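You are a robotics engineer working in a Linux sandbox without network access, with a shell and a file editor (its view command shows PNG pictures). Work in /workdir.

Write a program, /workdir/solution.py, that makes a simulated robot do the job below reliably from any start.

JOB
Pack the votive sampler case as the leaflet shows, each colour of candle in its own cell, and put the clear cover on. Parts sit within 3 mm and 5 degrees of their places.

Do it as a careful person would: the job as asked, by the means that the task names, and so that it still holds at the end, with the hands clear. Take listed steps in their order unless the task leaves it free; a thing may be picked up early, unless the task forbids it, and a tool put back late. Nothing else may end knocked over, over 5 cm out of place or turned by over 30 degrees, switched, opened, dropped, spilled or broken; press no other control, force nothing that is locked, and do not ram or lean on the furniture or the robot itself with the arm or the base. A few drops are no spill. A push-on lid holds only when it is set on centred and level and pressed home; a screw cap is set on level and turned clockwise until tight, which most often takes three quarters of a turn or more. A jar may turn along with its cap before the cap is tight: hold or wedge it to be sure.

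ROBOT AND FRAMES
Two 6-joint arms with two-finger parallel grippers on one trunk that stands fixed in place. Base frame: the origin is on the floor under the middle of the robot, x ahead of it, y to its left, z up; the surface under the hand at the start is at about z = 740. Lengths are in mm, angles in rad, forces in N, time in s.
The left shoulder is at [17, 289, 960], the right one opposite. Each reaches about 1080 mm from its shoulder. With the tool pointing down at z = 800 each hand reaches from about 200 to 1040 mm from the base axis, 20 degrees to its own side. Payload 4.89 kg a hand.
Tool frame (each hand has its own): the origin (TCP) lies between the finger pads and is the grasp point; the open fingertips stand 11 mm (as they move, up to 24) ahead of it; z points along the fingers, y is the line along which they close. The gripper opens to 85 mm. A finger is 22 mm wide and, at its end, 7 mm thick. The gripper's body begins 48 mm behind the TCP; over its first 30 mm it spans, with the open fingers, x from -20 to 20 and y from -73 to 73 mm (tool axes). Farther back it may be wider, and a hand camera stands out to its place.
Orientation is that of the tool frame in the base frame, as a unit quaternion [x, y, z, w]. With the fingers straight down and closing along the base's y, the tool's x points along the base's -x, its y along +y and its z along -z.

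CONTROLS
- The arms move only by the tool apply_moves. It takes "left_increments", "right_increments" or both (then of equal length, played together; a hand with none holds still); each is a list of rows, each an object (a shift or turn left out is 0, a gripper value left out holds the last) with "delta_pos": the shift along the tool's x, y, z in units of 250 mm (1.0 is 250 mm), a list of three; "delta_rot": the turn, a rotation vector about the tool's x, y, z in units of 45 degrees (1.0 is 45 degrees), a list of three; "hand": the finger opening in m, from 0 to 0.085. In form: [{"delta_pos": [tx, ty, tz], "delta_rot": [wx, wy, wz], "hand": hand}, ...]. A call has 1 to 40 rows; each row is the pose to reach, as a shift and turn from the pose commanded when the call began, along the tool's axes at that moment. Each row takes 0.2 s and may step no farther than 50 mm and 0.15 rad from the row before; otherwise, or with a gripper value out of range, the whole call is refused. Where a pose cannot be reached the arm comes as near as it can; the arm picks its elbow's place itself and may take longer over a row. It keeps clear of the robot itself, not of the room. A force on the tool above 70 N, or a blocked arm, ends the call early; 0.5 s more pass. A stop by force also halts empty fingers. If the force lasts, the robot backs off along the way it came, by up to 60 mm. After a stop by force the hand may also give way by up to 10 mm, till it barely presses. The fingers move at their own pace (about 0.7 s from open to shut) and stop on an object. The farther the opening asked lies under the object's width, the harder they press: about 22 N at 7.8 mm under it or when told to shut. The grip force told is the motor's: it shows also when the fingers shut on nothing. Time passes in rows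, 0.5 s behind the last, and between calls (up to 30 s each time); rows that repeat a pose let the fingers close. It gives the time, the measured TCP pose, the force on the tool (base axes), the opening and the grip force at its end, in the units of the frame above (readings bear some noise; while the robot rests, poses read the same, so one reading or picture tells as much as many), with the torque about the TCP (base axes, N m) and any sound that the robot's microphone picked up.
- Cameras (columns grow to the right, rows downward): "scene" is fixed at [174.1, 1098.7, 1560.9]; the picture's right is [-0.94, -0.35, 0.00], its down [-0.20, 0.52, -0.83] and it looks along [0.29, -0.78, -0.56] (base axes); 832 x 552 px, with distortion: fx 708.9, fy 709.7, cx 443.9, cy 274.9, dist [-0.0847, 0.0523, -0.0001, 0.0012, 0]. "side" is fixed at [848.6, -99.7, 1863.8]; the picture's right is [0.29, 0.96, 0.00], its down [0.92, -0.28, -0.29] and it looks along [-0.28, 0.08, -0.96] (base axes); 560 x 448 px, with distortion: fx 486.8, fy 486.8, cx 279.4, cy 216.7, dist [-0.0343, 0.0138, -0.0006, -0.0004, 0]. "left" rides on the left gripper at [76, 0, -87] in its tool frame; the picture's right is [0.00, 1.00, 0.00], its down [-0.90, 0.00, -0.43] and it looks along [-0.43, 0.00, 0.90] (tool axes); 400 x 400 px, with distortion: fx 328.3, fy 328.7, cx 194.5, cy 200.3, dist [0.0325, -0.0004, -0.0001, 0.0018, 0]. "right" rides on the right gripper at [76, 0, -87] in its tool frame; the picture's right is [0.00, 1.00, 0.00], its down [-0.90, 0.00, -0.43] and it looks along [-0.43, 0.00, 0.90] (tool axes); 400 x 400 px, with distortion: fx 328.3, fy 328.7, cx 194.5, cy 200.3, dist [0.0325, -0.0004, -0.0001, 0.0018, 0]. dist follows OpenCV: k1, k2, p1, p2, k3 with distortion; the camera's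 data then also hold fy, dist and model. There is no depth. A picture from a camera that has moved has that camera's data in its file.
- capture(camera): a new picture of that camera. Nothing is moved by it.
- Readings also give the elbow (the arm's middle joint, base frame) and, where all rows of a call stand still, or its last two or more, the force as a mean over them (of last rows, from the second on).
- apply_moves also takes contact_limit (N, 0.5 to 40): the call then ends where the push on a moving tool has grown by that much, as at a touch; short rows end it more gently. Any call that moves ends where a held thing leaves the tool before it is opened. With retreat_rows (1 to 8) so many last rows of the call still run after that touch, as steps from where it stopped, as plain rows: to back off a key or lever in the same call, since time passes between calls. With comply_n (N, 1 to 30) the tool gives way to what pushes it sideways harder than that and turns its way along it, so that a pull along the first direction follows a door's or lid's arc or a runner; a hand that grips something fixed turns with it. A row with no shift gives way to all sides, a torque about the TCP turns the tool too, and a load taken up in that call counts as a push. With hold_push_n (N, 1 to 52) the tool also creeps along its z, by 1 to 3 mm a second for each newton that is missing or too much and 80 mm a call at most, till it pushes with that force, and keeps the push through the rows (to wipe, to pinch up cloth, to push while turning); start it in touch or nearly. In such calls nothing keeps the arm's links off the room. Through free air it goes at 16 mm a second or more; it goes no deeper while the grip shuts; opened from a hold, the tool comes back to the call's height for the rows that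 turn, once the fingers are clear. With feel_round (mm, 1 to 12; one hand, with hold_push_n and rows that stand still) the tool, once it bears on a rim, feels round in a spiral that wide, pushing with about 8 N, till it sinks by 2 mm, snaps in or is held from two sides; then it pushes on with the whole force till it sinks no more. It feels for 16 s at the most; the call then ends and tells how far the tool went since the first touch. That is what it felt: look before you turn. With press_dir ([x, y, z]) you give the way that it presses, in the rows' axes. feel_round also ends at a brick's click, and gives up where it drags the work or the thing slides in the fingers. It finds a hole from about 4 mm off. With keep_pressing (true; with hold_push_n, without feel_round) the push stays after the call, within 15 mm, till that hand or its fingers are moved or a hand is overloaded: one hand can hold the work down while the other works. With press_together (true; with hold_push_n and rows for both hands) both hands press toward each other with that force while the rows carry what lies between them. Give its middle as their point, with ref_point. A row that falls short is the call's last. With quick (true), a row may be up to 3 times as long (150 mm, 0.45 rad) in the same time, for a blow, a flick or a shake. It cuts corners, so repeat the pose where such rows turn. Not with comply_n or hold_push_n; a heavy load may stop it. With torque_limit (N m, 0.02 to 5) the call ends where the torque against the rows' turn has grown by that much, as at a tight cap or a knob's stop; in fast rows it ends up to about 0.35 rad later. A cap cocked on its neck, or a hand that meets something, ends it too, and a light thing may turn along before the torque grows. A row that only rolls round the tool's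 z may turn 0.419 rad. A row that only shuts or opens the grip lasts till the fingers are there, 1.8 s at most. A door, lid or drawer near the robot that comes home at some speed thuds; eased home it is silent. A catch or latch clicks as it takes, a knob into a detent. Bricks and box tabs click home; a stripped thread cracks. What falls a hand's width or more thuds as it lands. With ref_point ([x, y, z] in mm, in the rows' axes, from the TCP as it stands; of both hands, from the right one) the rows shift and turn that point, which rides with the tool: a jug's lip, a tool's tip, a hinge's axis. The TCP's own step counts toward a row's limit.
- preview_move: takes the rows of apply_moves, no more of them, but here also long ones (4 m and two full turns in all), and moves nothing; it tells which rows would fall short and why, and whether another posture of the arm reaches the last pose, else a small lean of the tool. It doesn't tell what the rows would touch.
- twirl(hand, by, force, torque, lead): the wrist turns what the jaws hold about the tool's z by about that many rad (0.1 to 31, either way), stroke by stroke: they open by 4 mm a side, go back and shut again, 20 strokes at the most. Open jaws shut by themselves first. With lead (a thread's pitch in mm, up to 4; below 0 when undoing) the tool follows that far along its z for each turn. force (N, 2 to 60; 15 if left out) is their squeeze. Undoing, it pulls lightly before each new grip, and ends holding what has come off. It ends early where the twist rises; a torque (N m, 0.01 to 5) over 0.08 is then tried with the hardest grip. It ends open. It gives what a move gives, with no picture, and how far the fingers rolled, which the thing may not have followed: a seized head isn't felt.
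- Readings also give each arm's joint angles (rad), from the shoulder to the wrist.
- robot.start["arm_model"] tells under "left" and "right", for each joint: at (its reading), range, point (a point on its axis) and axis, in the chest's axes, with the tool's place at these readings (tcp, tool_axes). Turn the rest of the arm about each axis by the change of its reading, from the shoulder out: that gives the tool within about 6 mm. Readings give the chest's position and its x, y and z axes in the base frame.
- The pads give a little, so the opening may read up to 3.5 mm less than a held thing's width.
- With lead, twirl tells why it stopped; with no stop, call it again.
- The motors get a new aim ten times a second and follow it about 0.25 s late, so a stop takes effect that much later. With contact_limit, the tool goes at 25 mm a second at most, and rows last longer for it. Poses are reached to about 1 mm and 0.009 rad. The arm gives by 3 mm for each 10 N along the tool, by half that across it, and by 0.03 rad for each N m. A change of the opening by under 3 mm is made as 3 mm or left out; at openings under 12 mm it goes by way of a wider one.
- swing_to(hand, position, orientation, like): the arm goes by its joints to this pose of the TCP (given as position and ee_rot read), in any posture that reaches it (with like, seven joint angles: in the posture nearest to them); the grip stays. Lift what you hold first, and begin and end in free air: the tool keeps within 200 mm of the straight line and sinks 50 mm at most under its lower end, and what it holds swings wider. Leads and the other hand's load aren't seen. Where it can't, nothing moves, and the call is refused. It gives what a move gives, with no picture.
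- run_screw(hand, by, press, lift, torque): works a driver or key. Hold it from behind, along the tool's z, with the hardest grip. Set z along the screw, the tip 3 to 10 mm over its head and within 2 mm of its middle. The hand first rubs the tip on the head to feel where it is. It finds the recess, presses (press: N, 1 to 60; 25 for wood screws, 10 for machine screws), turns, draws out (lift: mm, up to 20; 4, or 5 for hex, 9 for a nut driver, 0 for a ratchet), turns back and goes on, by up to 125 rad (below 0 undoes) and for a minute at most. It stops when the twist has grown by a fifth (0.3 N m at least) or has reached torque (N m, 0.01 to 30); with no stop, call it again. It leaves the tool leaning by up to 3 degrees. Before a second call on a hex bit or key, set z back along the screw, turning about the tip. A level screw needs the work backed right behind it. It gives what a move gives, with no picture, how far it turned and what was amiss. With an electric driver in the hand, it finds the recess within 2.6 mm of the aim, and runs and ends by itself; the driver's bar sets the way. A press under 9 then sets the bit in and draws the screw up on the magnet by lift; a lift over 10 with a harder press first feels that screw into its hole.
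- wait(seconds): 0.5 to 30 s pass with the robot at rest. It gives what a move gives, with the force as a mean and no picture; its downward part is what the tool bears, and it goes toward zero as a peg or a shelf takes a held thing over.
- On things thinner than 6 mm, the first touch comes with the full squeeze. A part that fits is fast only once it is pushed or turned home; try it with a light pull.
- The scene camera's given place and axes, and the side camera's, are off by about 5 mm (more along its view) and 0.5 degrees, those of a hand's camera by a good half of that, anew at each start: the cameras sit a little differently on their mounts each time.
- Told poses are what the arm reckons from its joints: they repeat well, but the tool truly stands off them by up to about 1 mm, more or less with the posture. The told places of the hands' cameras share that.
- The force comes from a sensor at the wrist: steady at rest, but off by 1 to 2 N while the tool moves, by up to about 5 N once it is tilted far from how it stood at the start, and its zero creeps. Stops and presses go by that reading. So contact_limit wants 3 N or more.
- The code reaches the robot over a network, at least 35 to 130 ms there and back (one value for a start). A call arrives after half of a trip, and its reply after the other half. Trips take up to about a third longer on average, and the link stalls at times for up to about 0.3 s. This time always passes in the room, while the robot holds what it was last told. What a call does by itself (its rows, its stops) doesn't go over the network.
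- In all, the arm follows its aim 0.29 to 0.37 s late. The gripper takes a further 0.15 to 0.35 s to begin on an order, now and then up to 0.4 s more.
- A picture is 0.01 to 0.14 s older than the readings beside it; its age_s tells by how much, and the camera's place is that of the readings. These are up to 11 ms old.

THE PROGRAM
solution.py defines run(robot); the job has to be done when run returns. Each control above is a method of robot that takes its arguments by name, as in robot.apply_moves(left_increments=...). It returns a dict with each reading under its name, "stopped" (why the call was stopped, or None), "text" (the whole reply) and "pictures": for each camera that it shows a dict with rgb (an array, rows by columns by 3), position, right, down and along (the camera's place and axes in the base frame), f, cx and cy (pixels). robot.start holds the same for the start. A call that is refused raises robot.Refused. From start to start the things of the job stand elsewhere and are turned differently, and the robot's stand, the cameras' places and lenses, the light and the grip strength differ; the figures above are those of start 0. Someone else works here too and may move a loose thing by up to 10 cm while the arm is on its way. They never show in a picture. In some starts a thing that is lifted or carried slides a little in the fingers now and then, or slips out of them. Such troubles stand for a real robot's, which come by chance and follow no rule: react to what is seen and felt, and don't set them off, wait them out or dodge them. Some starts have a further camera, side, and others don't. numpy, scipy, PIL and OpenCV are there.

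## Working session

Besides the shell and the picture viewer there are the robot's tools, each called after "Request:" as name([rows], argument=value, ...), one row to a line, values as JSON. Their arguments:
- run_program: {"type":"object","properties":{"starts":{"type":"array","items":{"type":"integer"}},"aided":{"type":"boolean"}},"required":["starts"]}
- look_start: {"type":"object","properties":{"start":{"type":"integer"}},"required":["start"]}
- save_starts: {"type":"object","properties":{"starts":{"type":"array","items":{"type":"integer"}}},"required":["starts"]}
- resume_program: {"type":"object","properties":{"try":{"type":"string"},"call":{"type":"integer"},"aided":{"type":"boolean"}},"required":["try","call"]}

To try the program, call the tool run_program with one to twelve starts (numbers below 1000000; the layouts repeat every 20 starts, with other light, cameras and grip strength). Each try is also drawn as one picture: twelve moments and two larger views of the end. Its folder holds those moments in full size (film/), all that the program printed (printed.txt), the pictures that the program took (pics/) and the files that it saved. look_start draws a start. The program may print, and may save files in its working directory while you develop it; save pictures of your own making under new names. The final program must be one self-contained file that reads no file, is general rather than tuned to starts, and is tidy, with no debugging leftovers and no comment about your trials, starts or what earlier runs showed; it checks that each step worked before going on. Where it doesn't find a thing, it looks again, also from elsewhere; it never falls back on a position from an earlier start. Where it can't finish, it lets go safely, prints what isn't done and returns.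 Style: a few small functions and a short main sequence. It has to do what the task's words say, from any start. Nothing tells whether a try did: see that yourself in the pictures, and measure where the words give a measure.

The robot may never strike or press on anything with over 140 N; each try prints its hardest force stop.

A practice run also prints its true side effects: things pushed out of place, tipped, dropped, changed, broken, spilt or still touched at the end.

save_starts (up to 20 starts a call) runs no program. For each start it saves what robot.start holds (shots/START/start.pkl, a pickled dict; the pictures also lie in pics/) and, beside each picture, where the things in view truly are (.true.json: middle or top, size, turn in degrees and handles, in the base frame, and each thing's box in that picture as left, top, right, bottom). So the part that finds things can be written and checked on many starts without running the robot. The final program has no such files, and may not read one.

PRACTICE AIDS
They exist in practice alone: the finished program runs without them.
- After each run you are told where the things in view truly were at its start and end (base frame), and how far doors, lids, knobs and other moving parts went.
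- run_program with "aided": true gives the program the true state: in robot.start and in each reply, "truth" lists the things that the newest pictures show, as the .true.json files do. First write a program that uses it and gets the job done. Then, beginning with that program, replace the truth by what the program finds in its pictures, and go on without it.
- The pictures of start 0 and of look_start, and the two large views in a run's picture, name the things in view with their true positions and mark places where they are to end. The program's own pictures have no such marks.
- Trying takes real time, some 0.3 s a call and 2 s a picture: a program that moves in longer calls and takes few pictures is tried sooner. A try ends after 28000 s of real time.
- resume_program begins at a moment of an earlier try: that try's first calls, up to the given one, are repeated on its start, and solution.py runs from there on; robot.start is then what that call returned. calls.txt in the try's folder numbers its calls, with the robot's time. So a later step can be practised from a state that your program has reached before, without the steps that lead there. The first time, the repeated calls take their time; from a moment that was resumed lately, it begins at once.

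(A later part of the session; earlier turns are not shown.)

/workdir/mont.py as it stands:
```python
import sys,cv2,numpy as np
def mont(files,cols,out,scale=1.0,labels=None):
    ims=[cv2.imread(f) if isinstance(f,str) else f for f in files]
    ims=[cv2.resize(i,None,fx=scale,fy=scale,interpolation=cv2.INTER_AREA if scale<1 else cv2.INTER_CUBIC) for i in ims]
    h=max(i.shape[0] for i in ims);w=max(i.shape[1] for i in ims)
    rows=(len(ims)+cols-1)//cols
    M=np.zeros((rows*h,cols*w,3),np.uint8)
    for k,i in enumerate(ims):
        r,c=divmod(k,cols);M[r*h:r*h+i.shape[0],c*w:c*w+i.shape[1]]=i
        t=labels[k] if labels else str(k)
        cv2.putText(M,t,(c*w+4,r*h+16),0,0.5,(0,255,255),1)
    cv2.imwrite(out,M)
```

View /workdir/v/a.png

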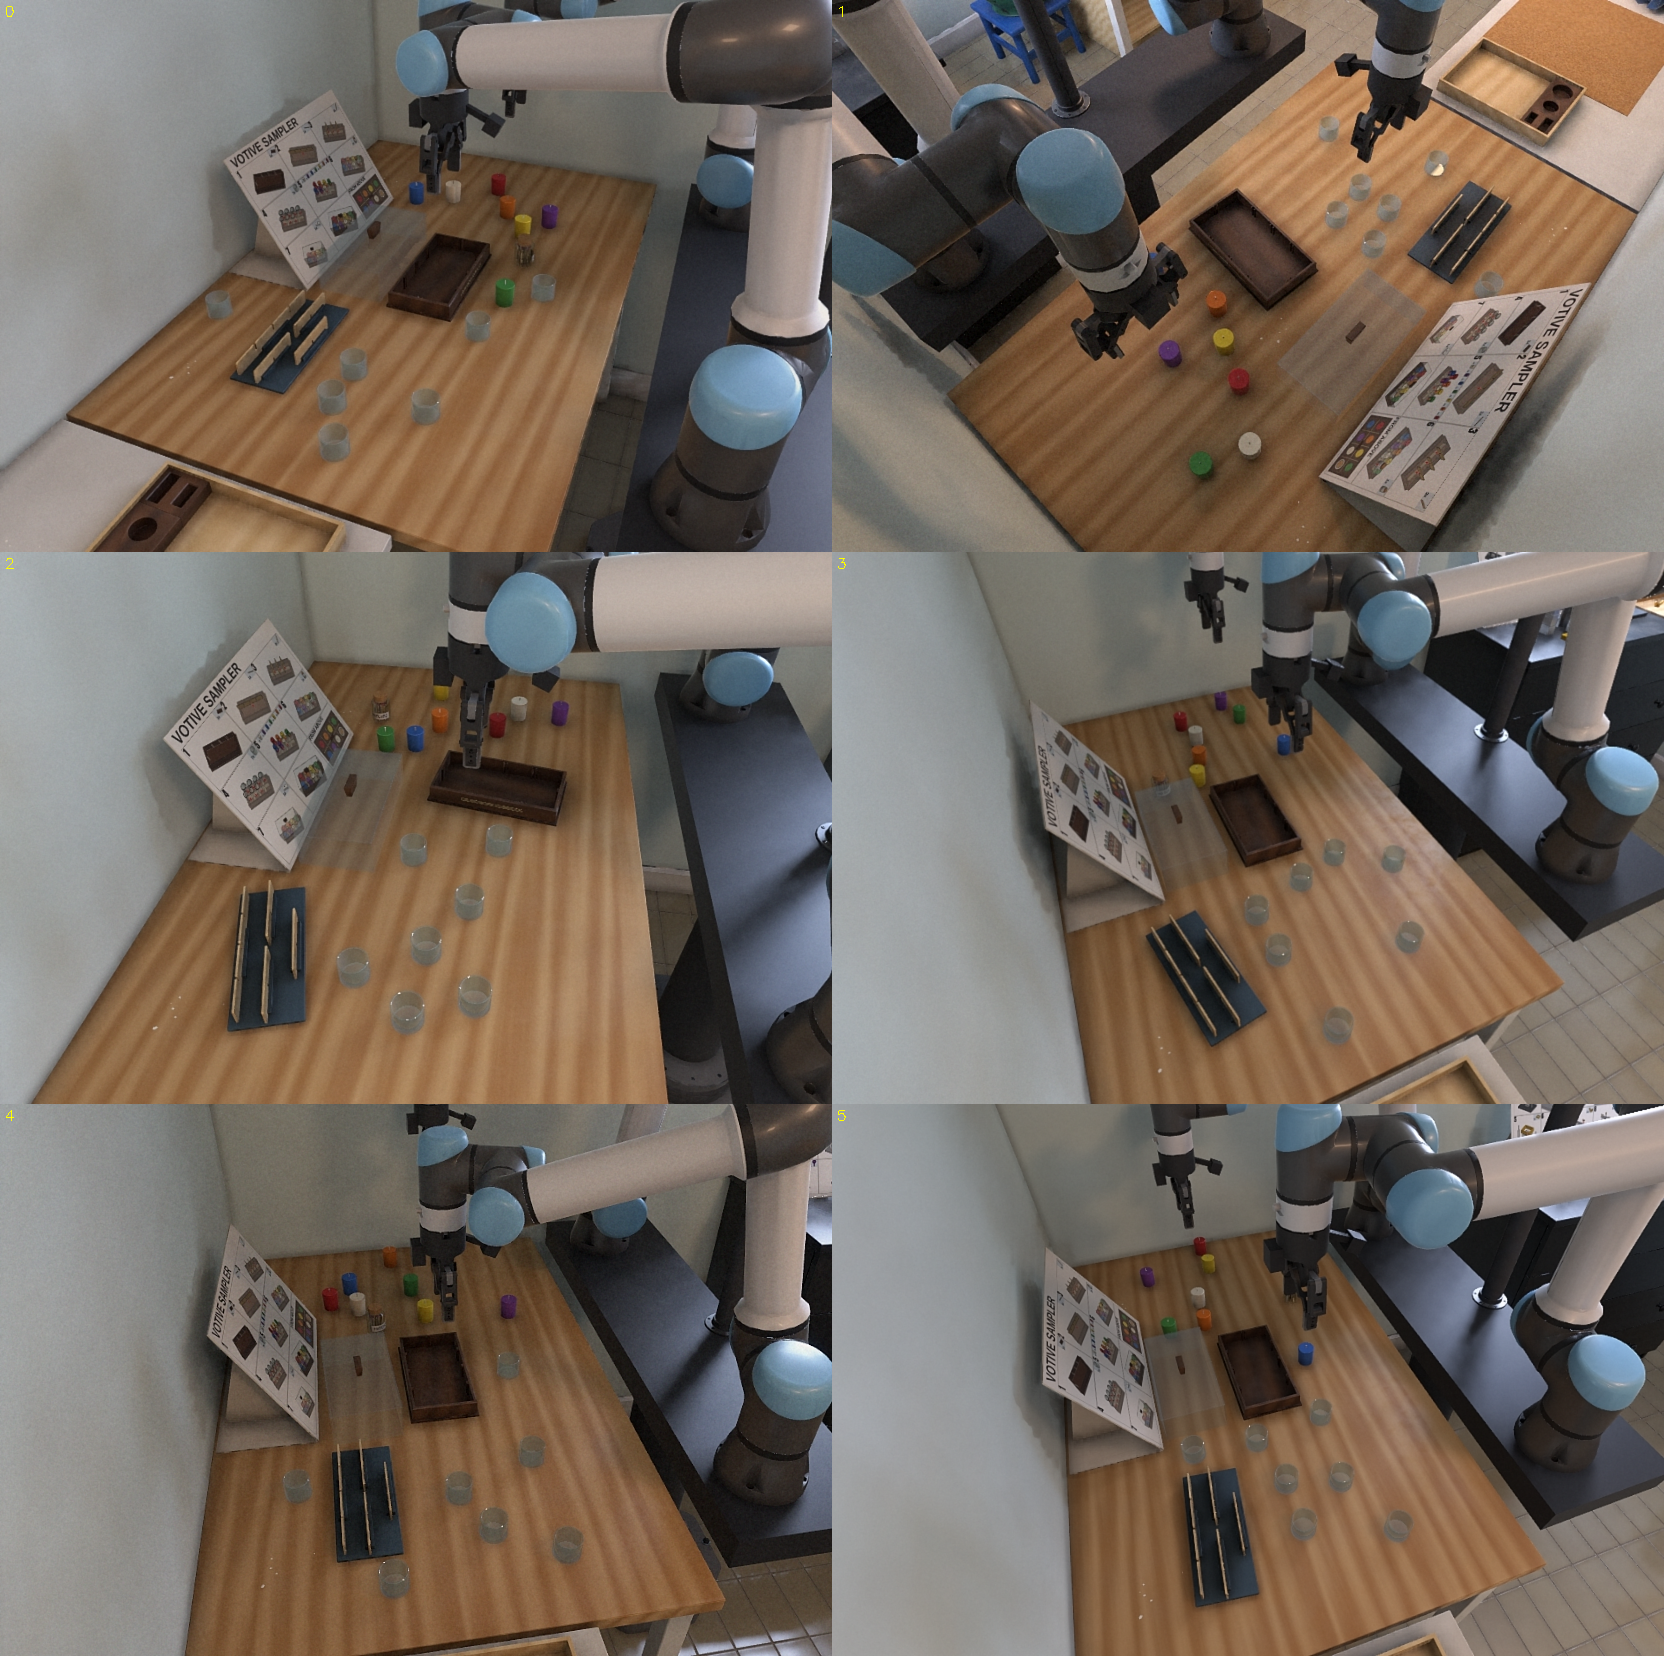

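View /workdir/v/b.png

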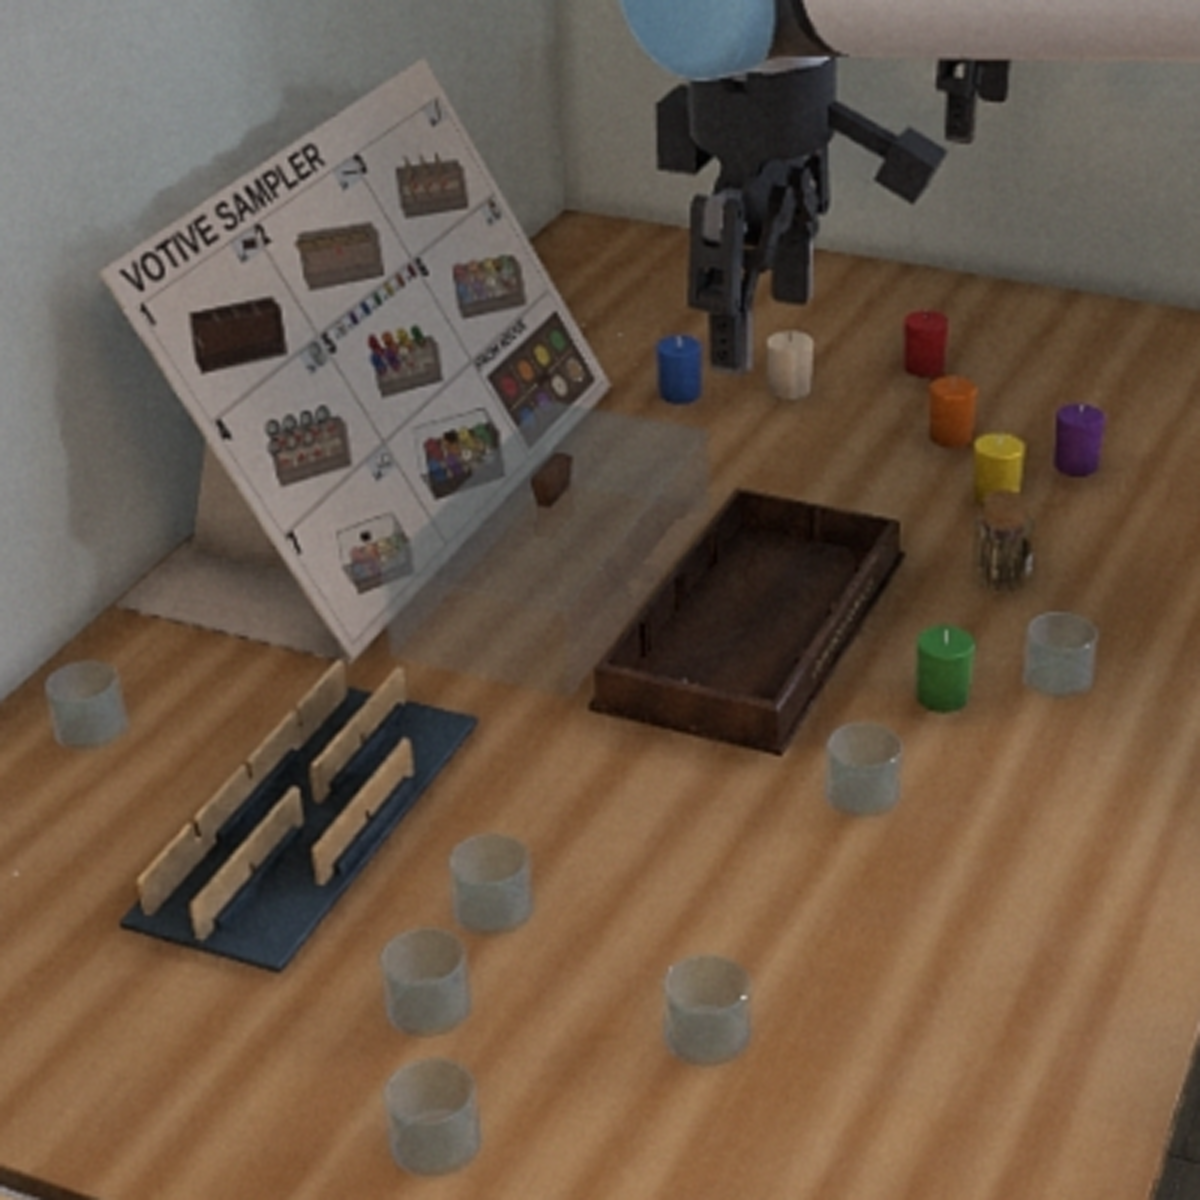

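```bash
cd /workdir; python3 -c "
from mont import *
mont([f'shots/{i}/pics/000_scene.png' for i in range(6,20)],3,'v/a.png',0.75,[str(i) for i in range(6,20)])
import json,pickle
for i in range(20):
    s=pickle.load(open(f'shots/{i}/start.pkl','rb'))
    T={}
    for c in s['pictures']:
        for t in json.load(open(f'shots/{i}/pics/000_{c}.true.json'))['things']:
            T[(t['name'],tuple(t['centre']))]=t
    print(i,list(s['pictures']),s['left_position'],s['right_position'],s['chest position'],len(T), s['pictures']['left']['f'],s['pictures']['left']['rgb'].shape,s['pictures']['scene']['rgb'].shape)
    print('   ',[(t['name'][:8],t['centre'],t['yaw'],t['size']) for t in T.values() if not t['name'].startswith('votive') and not t['name'].startswith('short')])
    print('   ',set((t['name'],tuple(t['size'])) for t in T.values() if t['name'].startswith('votive')))
"
```

```text
0 ['scene', 'right', 'left', 'side'] [547.3, 121.4, 1055.2] [572.2, -396.5, 991.7] [0.1, -0.1, 960.0] 16 328.3 (400, 400, 3) (552, 832, 3)
    [('sampler ', [609.0, -27.0, 757.0], -90.0, [253.0, 135.0, 34.0]), ('long div', [828.0, 263.0, 760.0], -89.0, [232.0, 3.0, 28.0])]
    {('votive glass', (46.0, 46.0, 40.0)), ('votive candle', (37.0, 37.0, 54.0))}
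1 ['scene', 'right', 'left', 'side'] [619.6, 157.1, 1042.4] [585.8, -313.2, 1078.6] [0.0, 0.1, 960.0] 16 328.3 (400, 400, 3) (552, 832, 3)
    [('sampler ', [468.0, 1.0, 757.0], -8.0, [253.0, 135.0, 34.0]), ('long div', [809.0, 320.0, 760.0], -90.0, [232.0, 3.0, 28.0])]
    {('votive glass', (46.0, 46.0, 40.0)), ('votive candle', (37.0, 37.0, 54.0))}
2 ['scene', 'right', 'left', 'side'] [537.8, 158.7, 1047.7] [537.8, -376.4, 1011.6] [0.0, 0.1, 959.9] 16 328.3 (400, 400, 3) (552, 832, 3)
    [('sampler ', [512.0, -113.0, 757.0], -8.0, [253.0, 135.0, 34.0]), ('long div', [860.0, 337.0, 760.0], -72.0, [232.0, 3.0, 28.0])]
    {('votive glass', (46.0, 46.0, 40.0)), ('votive candle', (37.0, 37.0, 54.0))}
3 ['scene', 'right', 'left', 'side'] [587.1, 142.9, 1059.8] [554.9, -364.6, 1036.6] [-0.0, -0.2, 959.7] 16 328.3 (400, 400, 3) (552, 832, 3)
    [('sampler ', [601.0, 10.0, 757.0], -90.0, [253.0, 135.0, 34.0]), ('long div', [864.0, 343.0, 760.0], -79.0, [232.0, 3.0, 28.0])]
    {('votive glass', (46.0, 46.0, 40.0)), ('votive candle', (37.0, 37.0, 54.0))}
4 ['scene', 'right', 'left', 'side'] [548.2, 117.1, 998.8] [500.6, -358.5, 1054.0] [-0.1, -0.1, 960.0] 16 328.3 (400, 400, 3) (552, 832, 3)
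    [('sampler ', [551.0, 10.0, 757.0], -90.0, [253.0, 135.0, 34.0]), ('long div', [759.0, 320.0, 760.0], -90.0, [232.0, 3.0, 28.0])]
    {('votive glass', (46.0, 46.0, 40.0)), ('votive candle', (37.0, 37.0, 54.0))}
5 ['scene', 'right', 'left', 'side'] [524.2, 197.8, 1083.3] [630.4, -277.2, 1015.4] [-0.2, 0.2, 960.0] 16 328.3 (400, 400, 3) (552, 832, 3)
    [('sampler ', [551.0, 10.0, 757.0], -90.0, [253.0, 135.0, 34.0]), ('long div', [772.0, 362.0, 760.0], -96.0, [232.0, 3.0, 28.0])]
    {('votive glass', (46.0, 46.0, 40.0)), ('votive candle', (37.0, 37.0, 54.0))}
6 ['scene', 'right', 'left', 'side'] [528.8, 186.3, 1082.2] [572.9, -352.4, 1068.0] [-0.1, 0.0, 960.2] 16 328.3 (400, 400, 3) (552, 832, 3)
    [('sampler ', [707.0, 1.0, 757.0], -90.0, [253.0, 135.0, 34.0]), ('long div', [865.0, 285.0, 760.0], -86.0, [232.0, 3.0, 28.0])]
    {('votive glass', (46.0, 46.0, 40.0)), ('votive candle', (37.0, 37.0, 54.0))}
7 ['scene', 'right', 'left', 'side'] [543.5, 136.9, 1005.9] [610.8, -364.1, 1011.4] [0.2, 0.2, 960.2] 16 328.3 (400, 400, 3) (552, 832, 3)
    [('sampler ', [712.0, 33.0, 757.0], 88.0, [253.0, 135.0, 34.0]), ('long div', [979.0, 341.0, 760.0], -79.0, [232.0, 3.0, 28.0])]
    {('votive glass', (46.0, 46.0, 40.0)), ('votive candle', (37.0, 37.0, 54.0))}
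8 ['scene', 'right', 'left', 'side'] [541.1, 146.0, 1048.6] [585.0, -386.5, 1007.1] [0.2, -0.1, 960.0] 16 328.3 (400, 400, 3) (552, 832, 3)
    [('sampler ', [557.0, -30.0, 757.0], -89.0, [253.0, 135.0, 34.0]), ('long div', [748.0, 278.0, 760.0], -91.0, [232.0, 3.0, 28.0])]
    {('votive glass', (46.0, 46.0, 40.0)), ('votive candle', (37.0, 37.0, 54.0))}
9 ['scene', 'right', 'left', 'side'] [526.7, 191.0, 1020.5] [615.3, -403.3, 1021.1] [0.1, 0.0, 960.1] 16 328.3 (400, 400, 3) (552, 832, 3)
    [('sampler ', [594.0, 46.0, 757.0], -167.0, [253.0, 135.0, 34.0]), ('long div', [873.0, 278.0, 760.0], -92.0, [232.0, 3.0, 28.0])]
    {('votive glass', (46.0, 46.0, 40.0)), ('votive candle', (37.0, 37.0, 54.0))}
10 ['scene', 'right', 'left', 'side'] [551.4, 99.6, 1087.0] [662.9, -425.6, 1059.2] [-0.0, -0.2, 960.0] 16 328.3 (400, 400, 3) (552, 832, 3)
    [('sampler ', [494.0, 2.0, 757.0], 152.0, [253.0, 135.0, 34.0]), ('long div', [859.0, 270.0, 760.0], -90.0, [232.0, 3.0, 28.0])]
    {('votive glass', (46.0, 46.0, 40.0)), ('votive candle', (37.0, 37.0, 54.0))}
11 ['scene', 'right', 'left', 'side'] [552.9, 92.9, 1057.8] [486.5, -369.4, 1003.2] [-0.1, -0.1, 960.2] 16 328.3 (400, 400, 3) (552, 832, 3)
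    [('sampler ', [464.0, -100.0, 757.0], 5.0, [253.0, 135.0, 34.0]), ('long div', [761.0, 208.0, 760.0], -97.0, [232.0, 3.0, 28.0])]
    {('votive glass', (46.0, 46.0, 40.0)), ('votive candle', (37.0, 37.0, 54.0))}
12 ['scene', 'right', 'left', 'side'] [547.8, 118.7, 994.9] [625.6, -402.2, 1063.4] [0.2, 0.1, 960.0] 16 328.3 (400, 400, 3) (552, 832, 3)
    [('sampler ', [428.0, -15.0, 757.0], 151.0, [253.0, 135.0, 34.0]), ('long div', [765.0, 288.0, 760.0], -90.0, [232.0, 3.0, 28.0])]
    {('votive glass', (46.0, 46.0, 40.0)), ('votive candle', (37.0, 37.0, 54.0))}
13 ['scene', 'right', 'left', 'side'] [560.8, 10.7, 1031.5] [546.5, -548.5, 1076.3] [-0.1, -0.0, 960.2] 16 328.3 (400, 400, 3) (552, 832, 3)
    [('sampler ', [513.0, -74.0, 757.0], -162.0, [253.0, 135.0, 34.0]), ('long div', [802.0, 204.0, 760.0], -95.0, [232.0, 3.0, 28.0])]
    {('votive glass', (46.0, 46.0, 40.0)), ('votive candle', (37.0, 37.0, 54.0))}
14 ['scene', 'right', 'left', 'side'] [550.0, 108.9, 984.2] [560.6, -385.1, 985.9] [-0.1, -0.0, 960.0] 16 328.3 (400, 400, 3) (552, 832, 3)
    [('sampler ', [550.0, -9.0, 757.0], -3.0, [253.0, 135.0, 34.0]), ('long div', [898.0, 308.0, 760.0], -87.0, [232.0, 3.0, 28.0])]
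    {('votive glass', (46.0, 46.0, 40.0)), ('votive candle', (37.0, 37.0, 54.0))}
15 ['scene', 'right', 'left', 'side'] [537.4, 159.5, 1089.4] [679.0, -326.2, 1051.6] [-0.1, -0.1, 959.9] 16 328.3 (400, 400, 3) (552, 832, 3)
    [('sampler ', [556.0, 22.0, 757.0], -85.0, [253.0, 135.0, 34.0]), ('long div', [730.0, 304.0, 760.0], -85.0, [232.0, 3.0, 28.0])]
    {('votive glass', (46.0, 46.0, 40.0)), ('votive candle', (37.0, 37.0, 54.0))}
16 ['scene', 'right', 'left', 'side'] [545.8, 127.5, 1070.6] [674.7, -409.1, 1088.7] [-0.0, -0.0, 960.0] 16 328.3 (400, 400, 3) (552, 832, 3)
    [('sampler ', [538.0, -34.0, 757.0], -1.0, [253.0, 135.0, 34.0]), ('long div', [809.0, 320.0, 760.0], -90.0, [232.0, 3.0, 28.0])]
    {('votive glass', (46.0, 46.0, 40.0)), ('votive candle', (37.0, 37.0, 54.0))}
17 ['scene', 'right', 'left', 'side'] [555.9, 224.6, 1085.0] [504.8, -312.6, 988.8] [-0.0, 0.1, 960.0] 16 328.3 (400, 400, 3) (552, 832, 3)
    [('sampler ', [551.0, -1.0, 757.0], 1.0, [253.0, 135.0, 34.0]), ('long div', [847.0, 321.0, 760.0], -96.0, [232.0, 3.0, 28.0])]
    {('votive glass', (46.0, 46.0, 40.0)), ('votive candle', (37.0, 37.0, 54.0))}
18 ['scene', 'right', 'left', 'side'] [537.7, 158.1, 979.9] [529.6, -184.0, 1077.7] [0.0, -0.0, 959.9] 16 328.3 (400, 400, 3) (552, 832, 3)
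    [('sampler ', [701.0, 10.0, 757.0], -90.0, [253.0, 135.0, 34.0]), ('long div', [906.0, 346.0, 760.0], -91.0, [232.0, 3.0, 28.0])]
    {('votive glass', (46.0, 46.0, 40.0)), ('votive candle', (37.0, 37.0, 54.0))}
19 ['scene', 'right', 'left', 'side'] [594.3, 205.3, 1048.9] [507.8, -237.8, 1078.6] [-0.1, 0.1, 960.0] 16 328.3 (400, 400, 3) (552, 832, 3)
    [('sampler ', [556.0, 40.0, 757.0], -7.0, [253.0, 135.0, 34.0]), ('long div', [909.0, 320.0, 760.0], -90.0, [232.0, 3.0, 28.0])]
    {('votive glass', (46.0, 46.0, 40.0)), ('votive candle', (37.0, 37.0, 54.0))}
```

View /workdir/v/a.png

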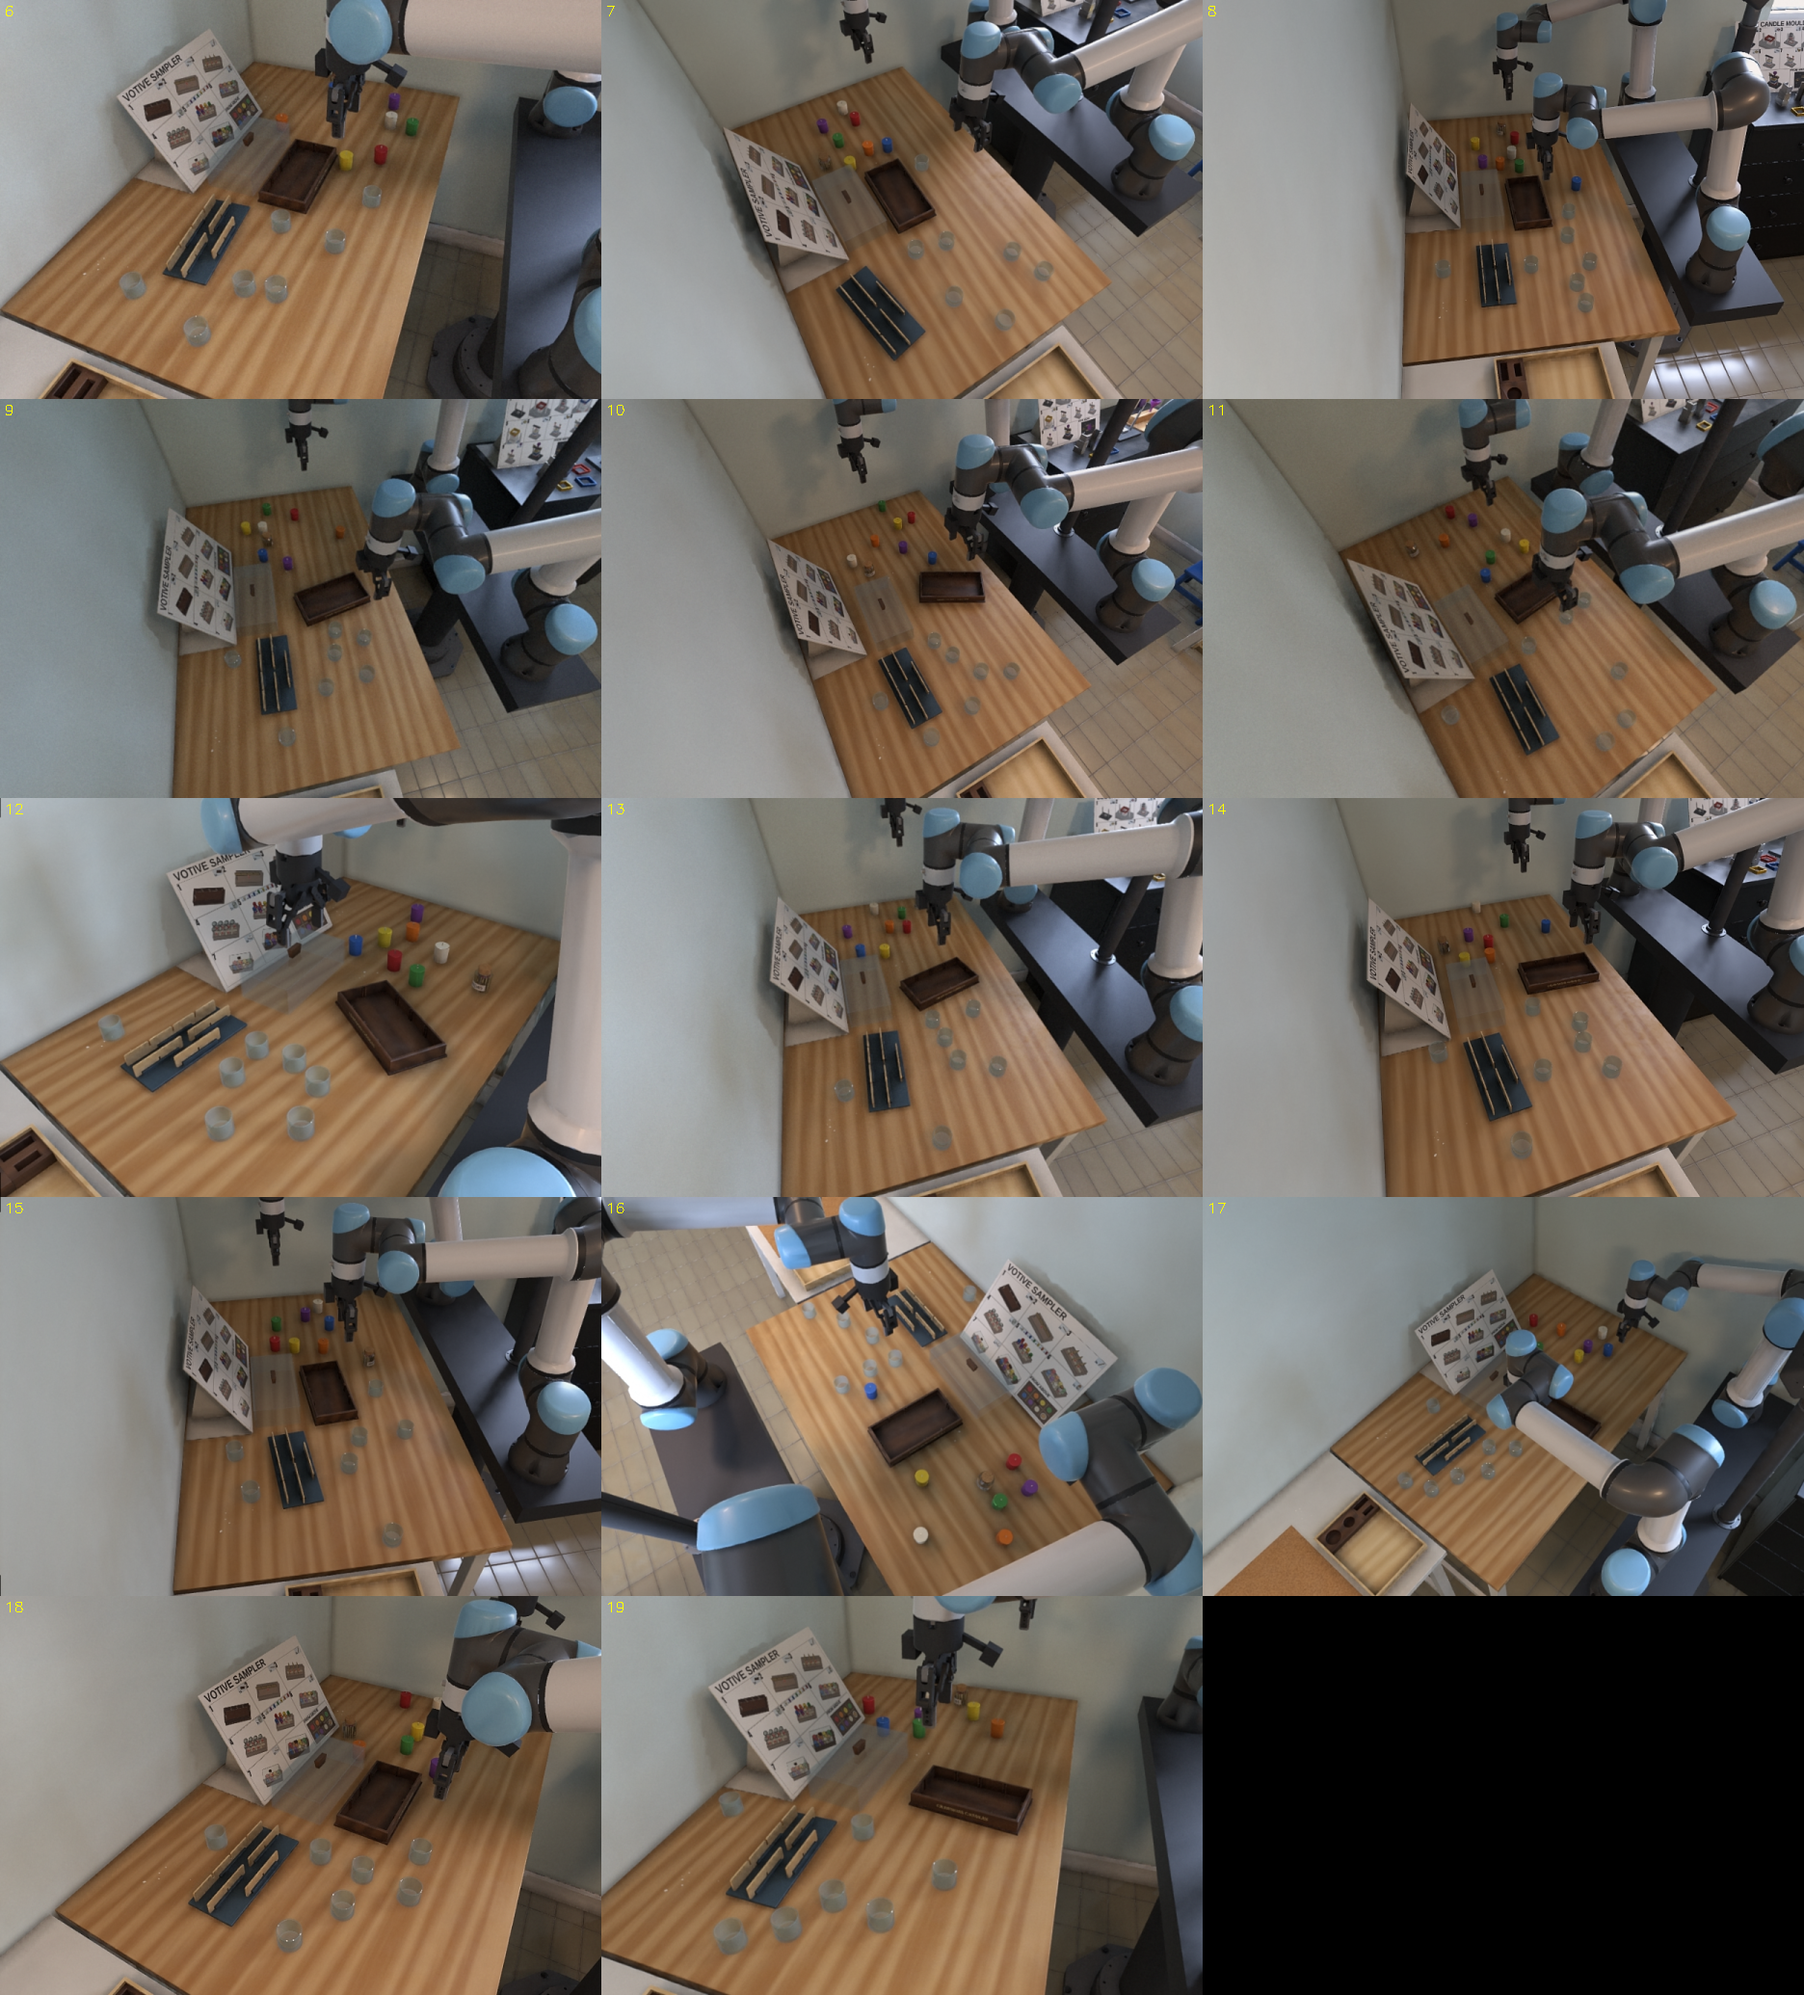

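```bash
cd /workdir; cat > base.py <<'E'
import numpy as np, cv2
from scipy.spatial.transform import Rotation as Rot

def down(yaw=0.0, tilt=0.0):
    """Tool axes with the fingers down, turned by yaw, leaning forward by tilt."""
    return (Rot.from_euler('z', yaw) * Rot.from_euler('y', np.pi - tilt)).as_matrix()

class Arm:
    def __init__(s, robot, side):
        s.robot, s.side, s.r = robot, side, robot.start
    @property
    def p(s): return np.array(s.r[s.side + '_position'], float)
    @property
    def R(s): return Rot.from_quat(s.r[s.side + '_ee_rot']).as_matrix()
    def go(s, p=None, R=None, hand=None, step=40, hold=0, **kw):
        p0, R0 = s.p, s.R
        p = p0 if p is None else np.array(p, float)
        R = R0 if R is None else R
        d = R0.T @ (p - p0); w = Rot.from_matrix(R0.T @ R).as_rotvec()
        n = int(max(1, np.ceil(np.linalg.norm(d) / step), np.ceil(np.linalg.norm(w) / 0.14)))
        rows = [dict(delta_pos=list(d * k / n / 250), delta_rot=list(w * k / n / (np.pi / 4))) for k in list(range(1, n + 1)) + [n] * hold]
        if hand is not None:
            for r in rows: r['hand'] = hand / 1000
        s.r = s.robot.apply_moves(**{s.side + '_increments': rows}, **kw)
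        return s.r
    def pic(s):
        return s.robot.capture(camera=s.side)['pictures'][s.side]
E
cat base.py > solution.py; cat >> solution.py <<'E'
def run(robot):
    L, Rr = Arm(robot, 'left'), Arm(robot, 'right')
    r = L.go([500, 350, 1050]); print(r['text']); print(list(r), list(r['pictures']))
    # leaflet
    for y, x, z in [(-60, 760, 1010), (-170, 880, 900), (-60, 880, 900), (50, 880, 900), (-170, 930, 970), (-60, 930, 970), (50, 930, 970)]:
        r = Rr.go([x, y, z], down(0, 0.45)); print(Rr.p, r['stopped']); Rr.pic()
    Rr.go([650, -30, 1000], down(0, 0)); 
    Rr.go([600, -30, 880], down(0, 0)); Rr.pic()
    Rr.go([600, -100, 830], down(0, 0)); Rr.pic()
    Rr.go([600, -30, 900], down(np.pi/2, 0)); Rr.pic()
    Rr.go([760, -30, 930], down(0, 0)); Rr.pic()
    Rr.go([500, -170, 860], down(0, 0)); Rr.pic()
    Rr.go([500, -350, 1000], down(0, 0))
    L.go([760, 262, 900]); L.pic()
    L.go([760, 262, 830], down(0, 0.4)); L.pic()
    L.go([500, 345, 850], down(0, 0)); L.pic()
E
```

```text
(no output)
```

Request:
run_program(starts=[0])

```text
start 0: the program ran to its end; ended at 40 s after 33 calls; force stops 0; side effects: none; picture: runs/002_start0/film.png
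truly, at the start (base frame, mm): sampler case middle [609.0, -27.0, 757.0], turned -90.0 degrees; long divider middle [828.0, 263.0, 760.0], turned -89.0 degrees; short divider middle [787.0, 329.0, 760.0], turned -89.0 degrees; short divider middle [789.0, 197.0, 760.0], turned -89.0 degrees; short divider middle [748.0, 262.0, 760.0], turned -89.0 degrees; votive glass middle [400.0, -43.0, 760.0], turned 168.0 degrees; votive candle middle [617.0, -440.0, 767.0], turned 19.0 degrees; votive glass middle [592.0, 465.0, 760.0], turned 132.0 degrees; votive candle middle [562.0, -333.0, 767.0], turned 179.0 degrees; votive glass middle [481.0, 119.0, 760.0], turned 47.0 degrees; votive candle middle [503.0, -258.0, 767.0], turned -66.0 degrees; votive glass middle [645.0, 296.0, 760.0], turned -180.0 degrees; votive candle middle [465.0, 3.0, 767.0], turned 169.0 degrees; votive glass middle [492.0, 345.0, 760.0], turned 78.0 degrees; votive candle middle [790.0, -323.0, 767.0], turned -145.0 degrees; votive glass middle [967.0, 236.0, 760.0], turned 30.0 degrees
truly, at the end (base frame, mm): sampler case middle [609.0, -27.0, 757.0], turned -90.0 degrees; long divider middle [828.0, 263.0, 760.0], turned -89.0 degrees; short divider middle [787.0, 329.0, 760.0], turned -89.0 degrees; short divider middle [789.0, 197.0, 760.0], turned -89.0 degrees; short divider middle [748.0, 262.0, 760.0], turned -89.0 degrees; votive glass middle [400.0, -43.0, 760.0], turned 168.0 degrees; votive candle middle [617.0, -440.0, 767.0], turned 19.0 degrees; votive glass middle [592.0, 465.0, 760.0], turned 132.0 degrees; votive candle middle [562.0, -333.0, 767.0], turned 179.0 degrees; votive glass middle [481.0, 119.0, 760.0], turned 47.0 degrees; votive candle middle [503.0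, -258.0, 767.0], turned -66.0 degrees; votive glass middle [645.0, 296.0, 760.0], turned -180.0 degrees; votive candle middle [465.0, 3.0, 767.0], turned 169.0 degrees; votive glass middle [492.0, 345.0, 760.0], turned 78.0 degrees; votive candle middle [790.0, -323.0, 767.0], turned -145.0 degrees; votive glass middle [967.0, 236.0, 760.0], turned 30.0 degrees
time_s: 1.9
left_position: [500.0, 349.6, 1050.1]
left_ee_rot: [0.0, 1.0, -0.002, 0.0]
left_force: [0.2, -0.2, 0.1]
left_torque: [0.03, 0.02, 0.01]
left_opening: 85.3
left_grip_force: 0.1
left_joint angles: [-0.148, -0.134, 0.0, 1.936, 1.799, 1.567, -0.15]
left_elbow: [4.0, 405.2, 1380.9]
right_position: [572.2, -396.4, 991.7]
right_ee_rot: [0.0, 1.0, 0.0, 0.0]
right_force: [0.3, 0.2, -0.4]
right_torque: [-0.01, 0.04, 0.0]
right_opening: 85.3
right_grip_force: 0.1
right_joint angles: [-0.218, 0.077, 0.0, 1.887, 1.963, 1.571, -0.218]
right_elbow: [92.9, -419.9, 1384.0]
left joints allow a turn about the tool's z of: [2.793, -3.142]
chest position: [0.1, -0.1, 960.0]
chest axes: [[1.0, 0.0001, 0.0], [-0.0001, 1.0, 0.0], [0.0, 0.0, 1.0]]
['stopped', 'text', 'time_s', 'left_position', 'left_ee_rot', 'left_force', 'left_torque', 'left_opening', 'left_grip_force', 'left_joint angles', 'left_elbow', 'right_position', 'right_ee_rot', 'right_force', 'right_torque', 'right_opening', 'right_grip_force', 'right_joint angles', 'right_elbow', "left joints allow a turn about the tool's z of", 'chest position', 'chest axes', 'pictures'] []
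[ 760.   -59.2 1009.8] None
[ 880.6 -170.6  900.5] None
[879.5 -59.1 900.1] None
[880.1  48.9 900.6] None
[ 931.3 -170.1  970.8] None
[929.7 -59.5 968.6] None
[929.7  49.6 970.4] None
```

```bash
cd /workdir; ls runs/002_start0 runs/002_start0/pics; head -8 runs/002_start0/calls.txt | cut -c1-250; python3 -c "
from mont import *
import glob
f=sorted(glob.glob('runs/002_start0/pics/*.png'));f=[x for x in f if '000_' not in x];print(f)
mont(f[:7],3,'v/a.png',1.6)
mont(f[7:],3,'v/b.png',1.6)
"
```

```text
runs/002_start0:
calls.txt
film
film.png
pics
printed.txt
solution.py

runs/002_start0/pics:
000_left.json
000_left.png
000_right.json
000_right.png
000_scene.json
000_scene.png
000_side.json
000_side.png
003_right.json
003_right.png
006_right.json
006_right.png
008_right.json
008_right.png
010_right.json
010_right.png
013_right.json
013_right.png
015_right.json
015_right.png
017_right.json
017_right.png
021_right.json
021_right.png
023_right.json
023_right.png
026_right.json
026_right.png
028_right.json
028_right.png
031_right.json
031_right.png
035_left.json
035_left.png
037_left.json
037_left.png
039_left.json
039_left.png
1 1.9 s apply_moves
2 4.8 s apply_moves
3 4.9 s capture
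4 6.6 s apply_moves
5 6.7 s capture
6 8.1 s apply_moves
7 8.1 s capture
8 9.5 s apply_moves
['runs/002_start0/pics/003_right.png', 'runs/002_start0/pics/006_right.png', 'runs/002_start0/pics/008_right.png', 'runs/002_start0/pics/010_right.png', 'runs/002_start0/pics/013_right.png', 'runs/002_start0/pics/015_right.png', 'runs/002_start0/pics/017_right.png', 'runs/002_start0/pics/021_right.png', 'runs/002_start0/pics/023_right.png', 'runs/002_start0/pics/026_right.png', 'runs/002_start0/pics/028_right.png', 'runs/002_start0/pics/031_right.png', 'runs/002_start0/pics/035_left.png', 'runs/002_start0/pics/037_left.png', 'runs/002_start0/pics/039_left.png']
```

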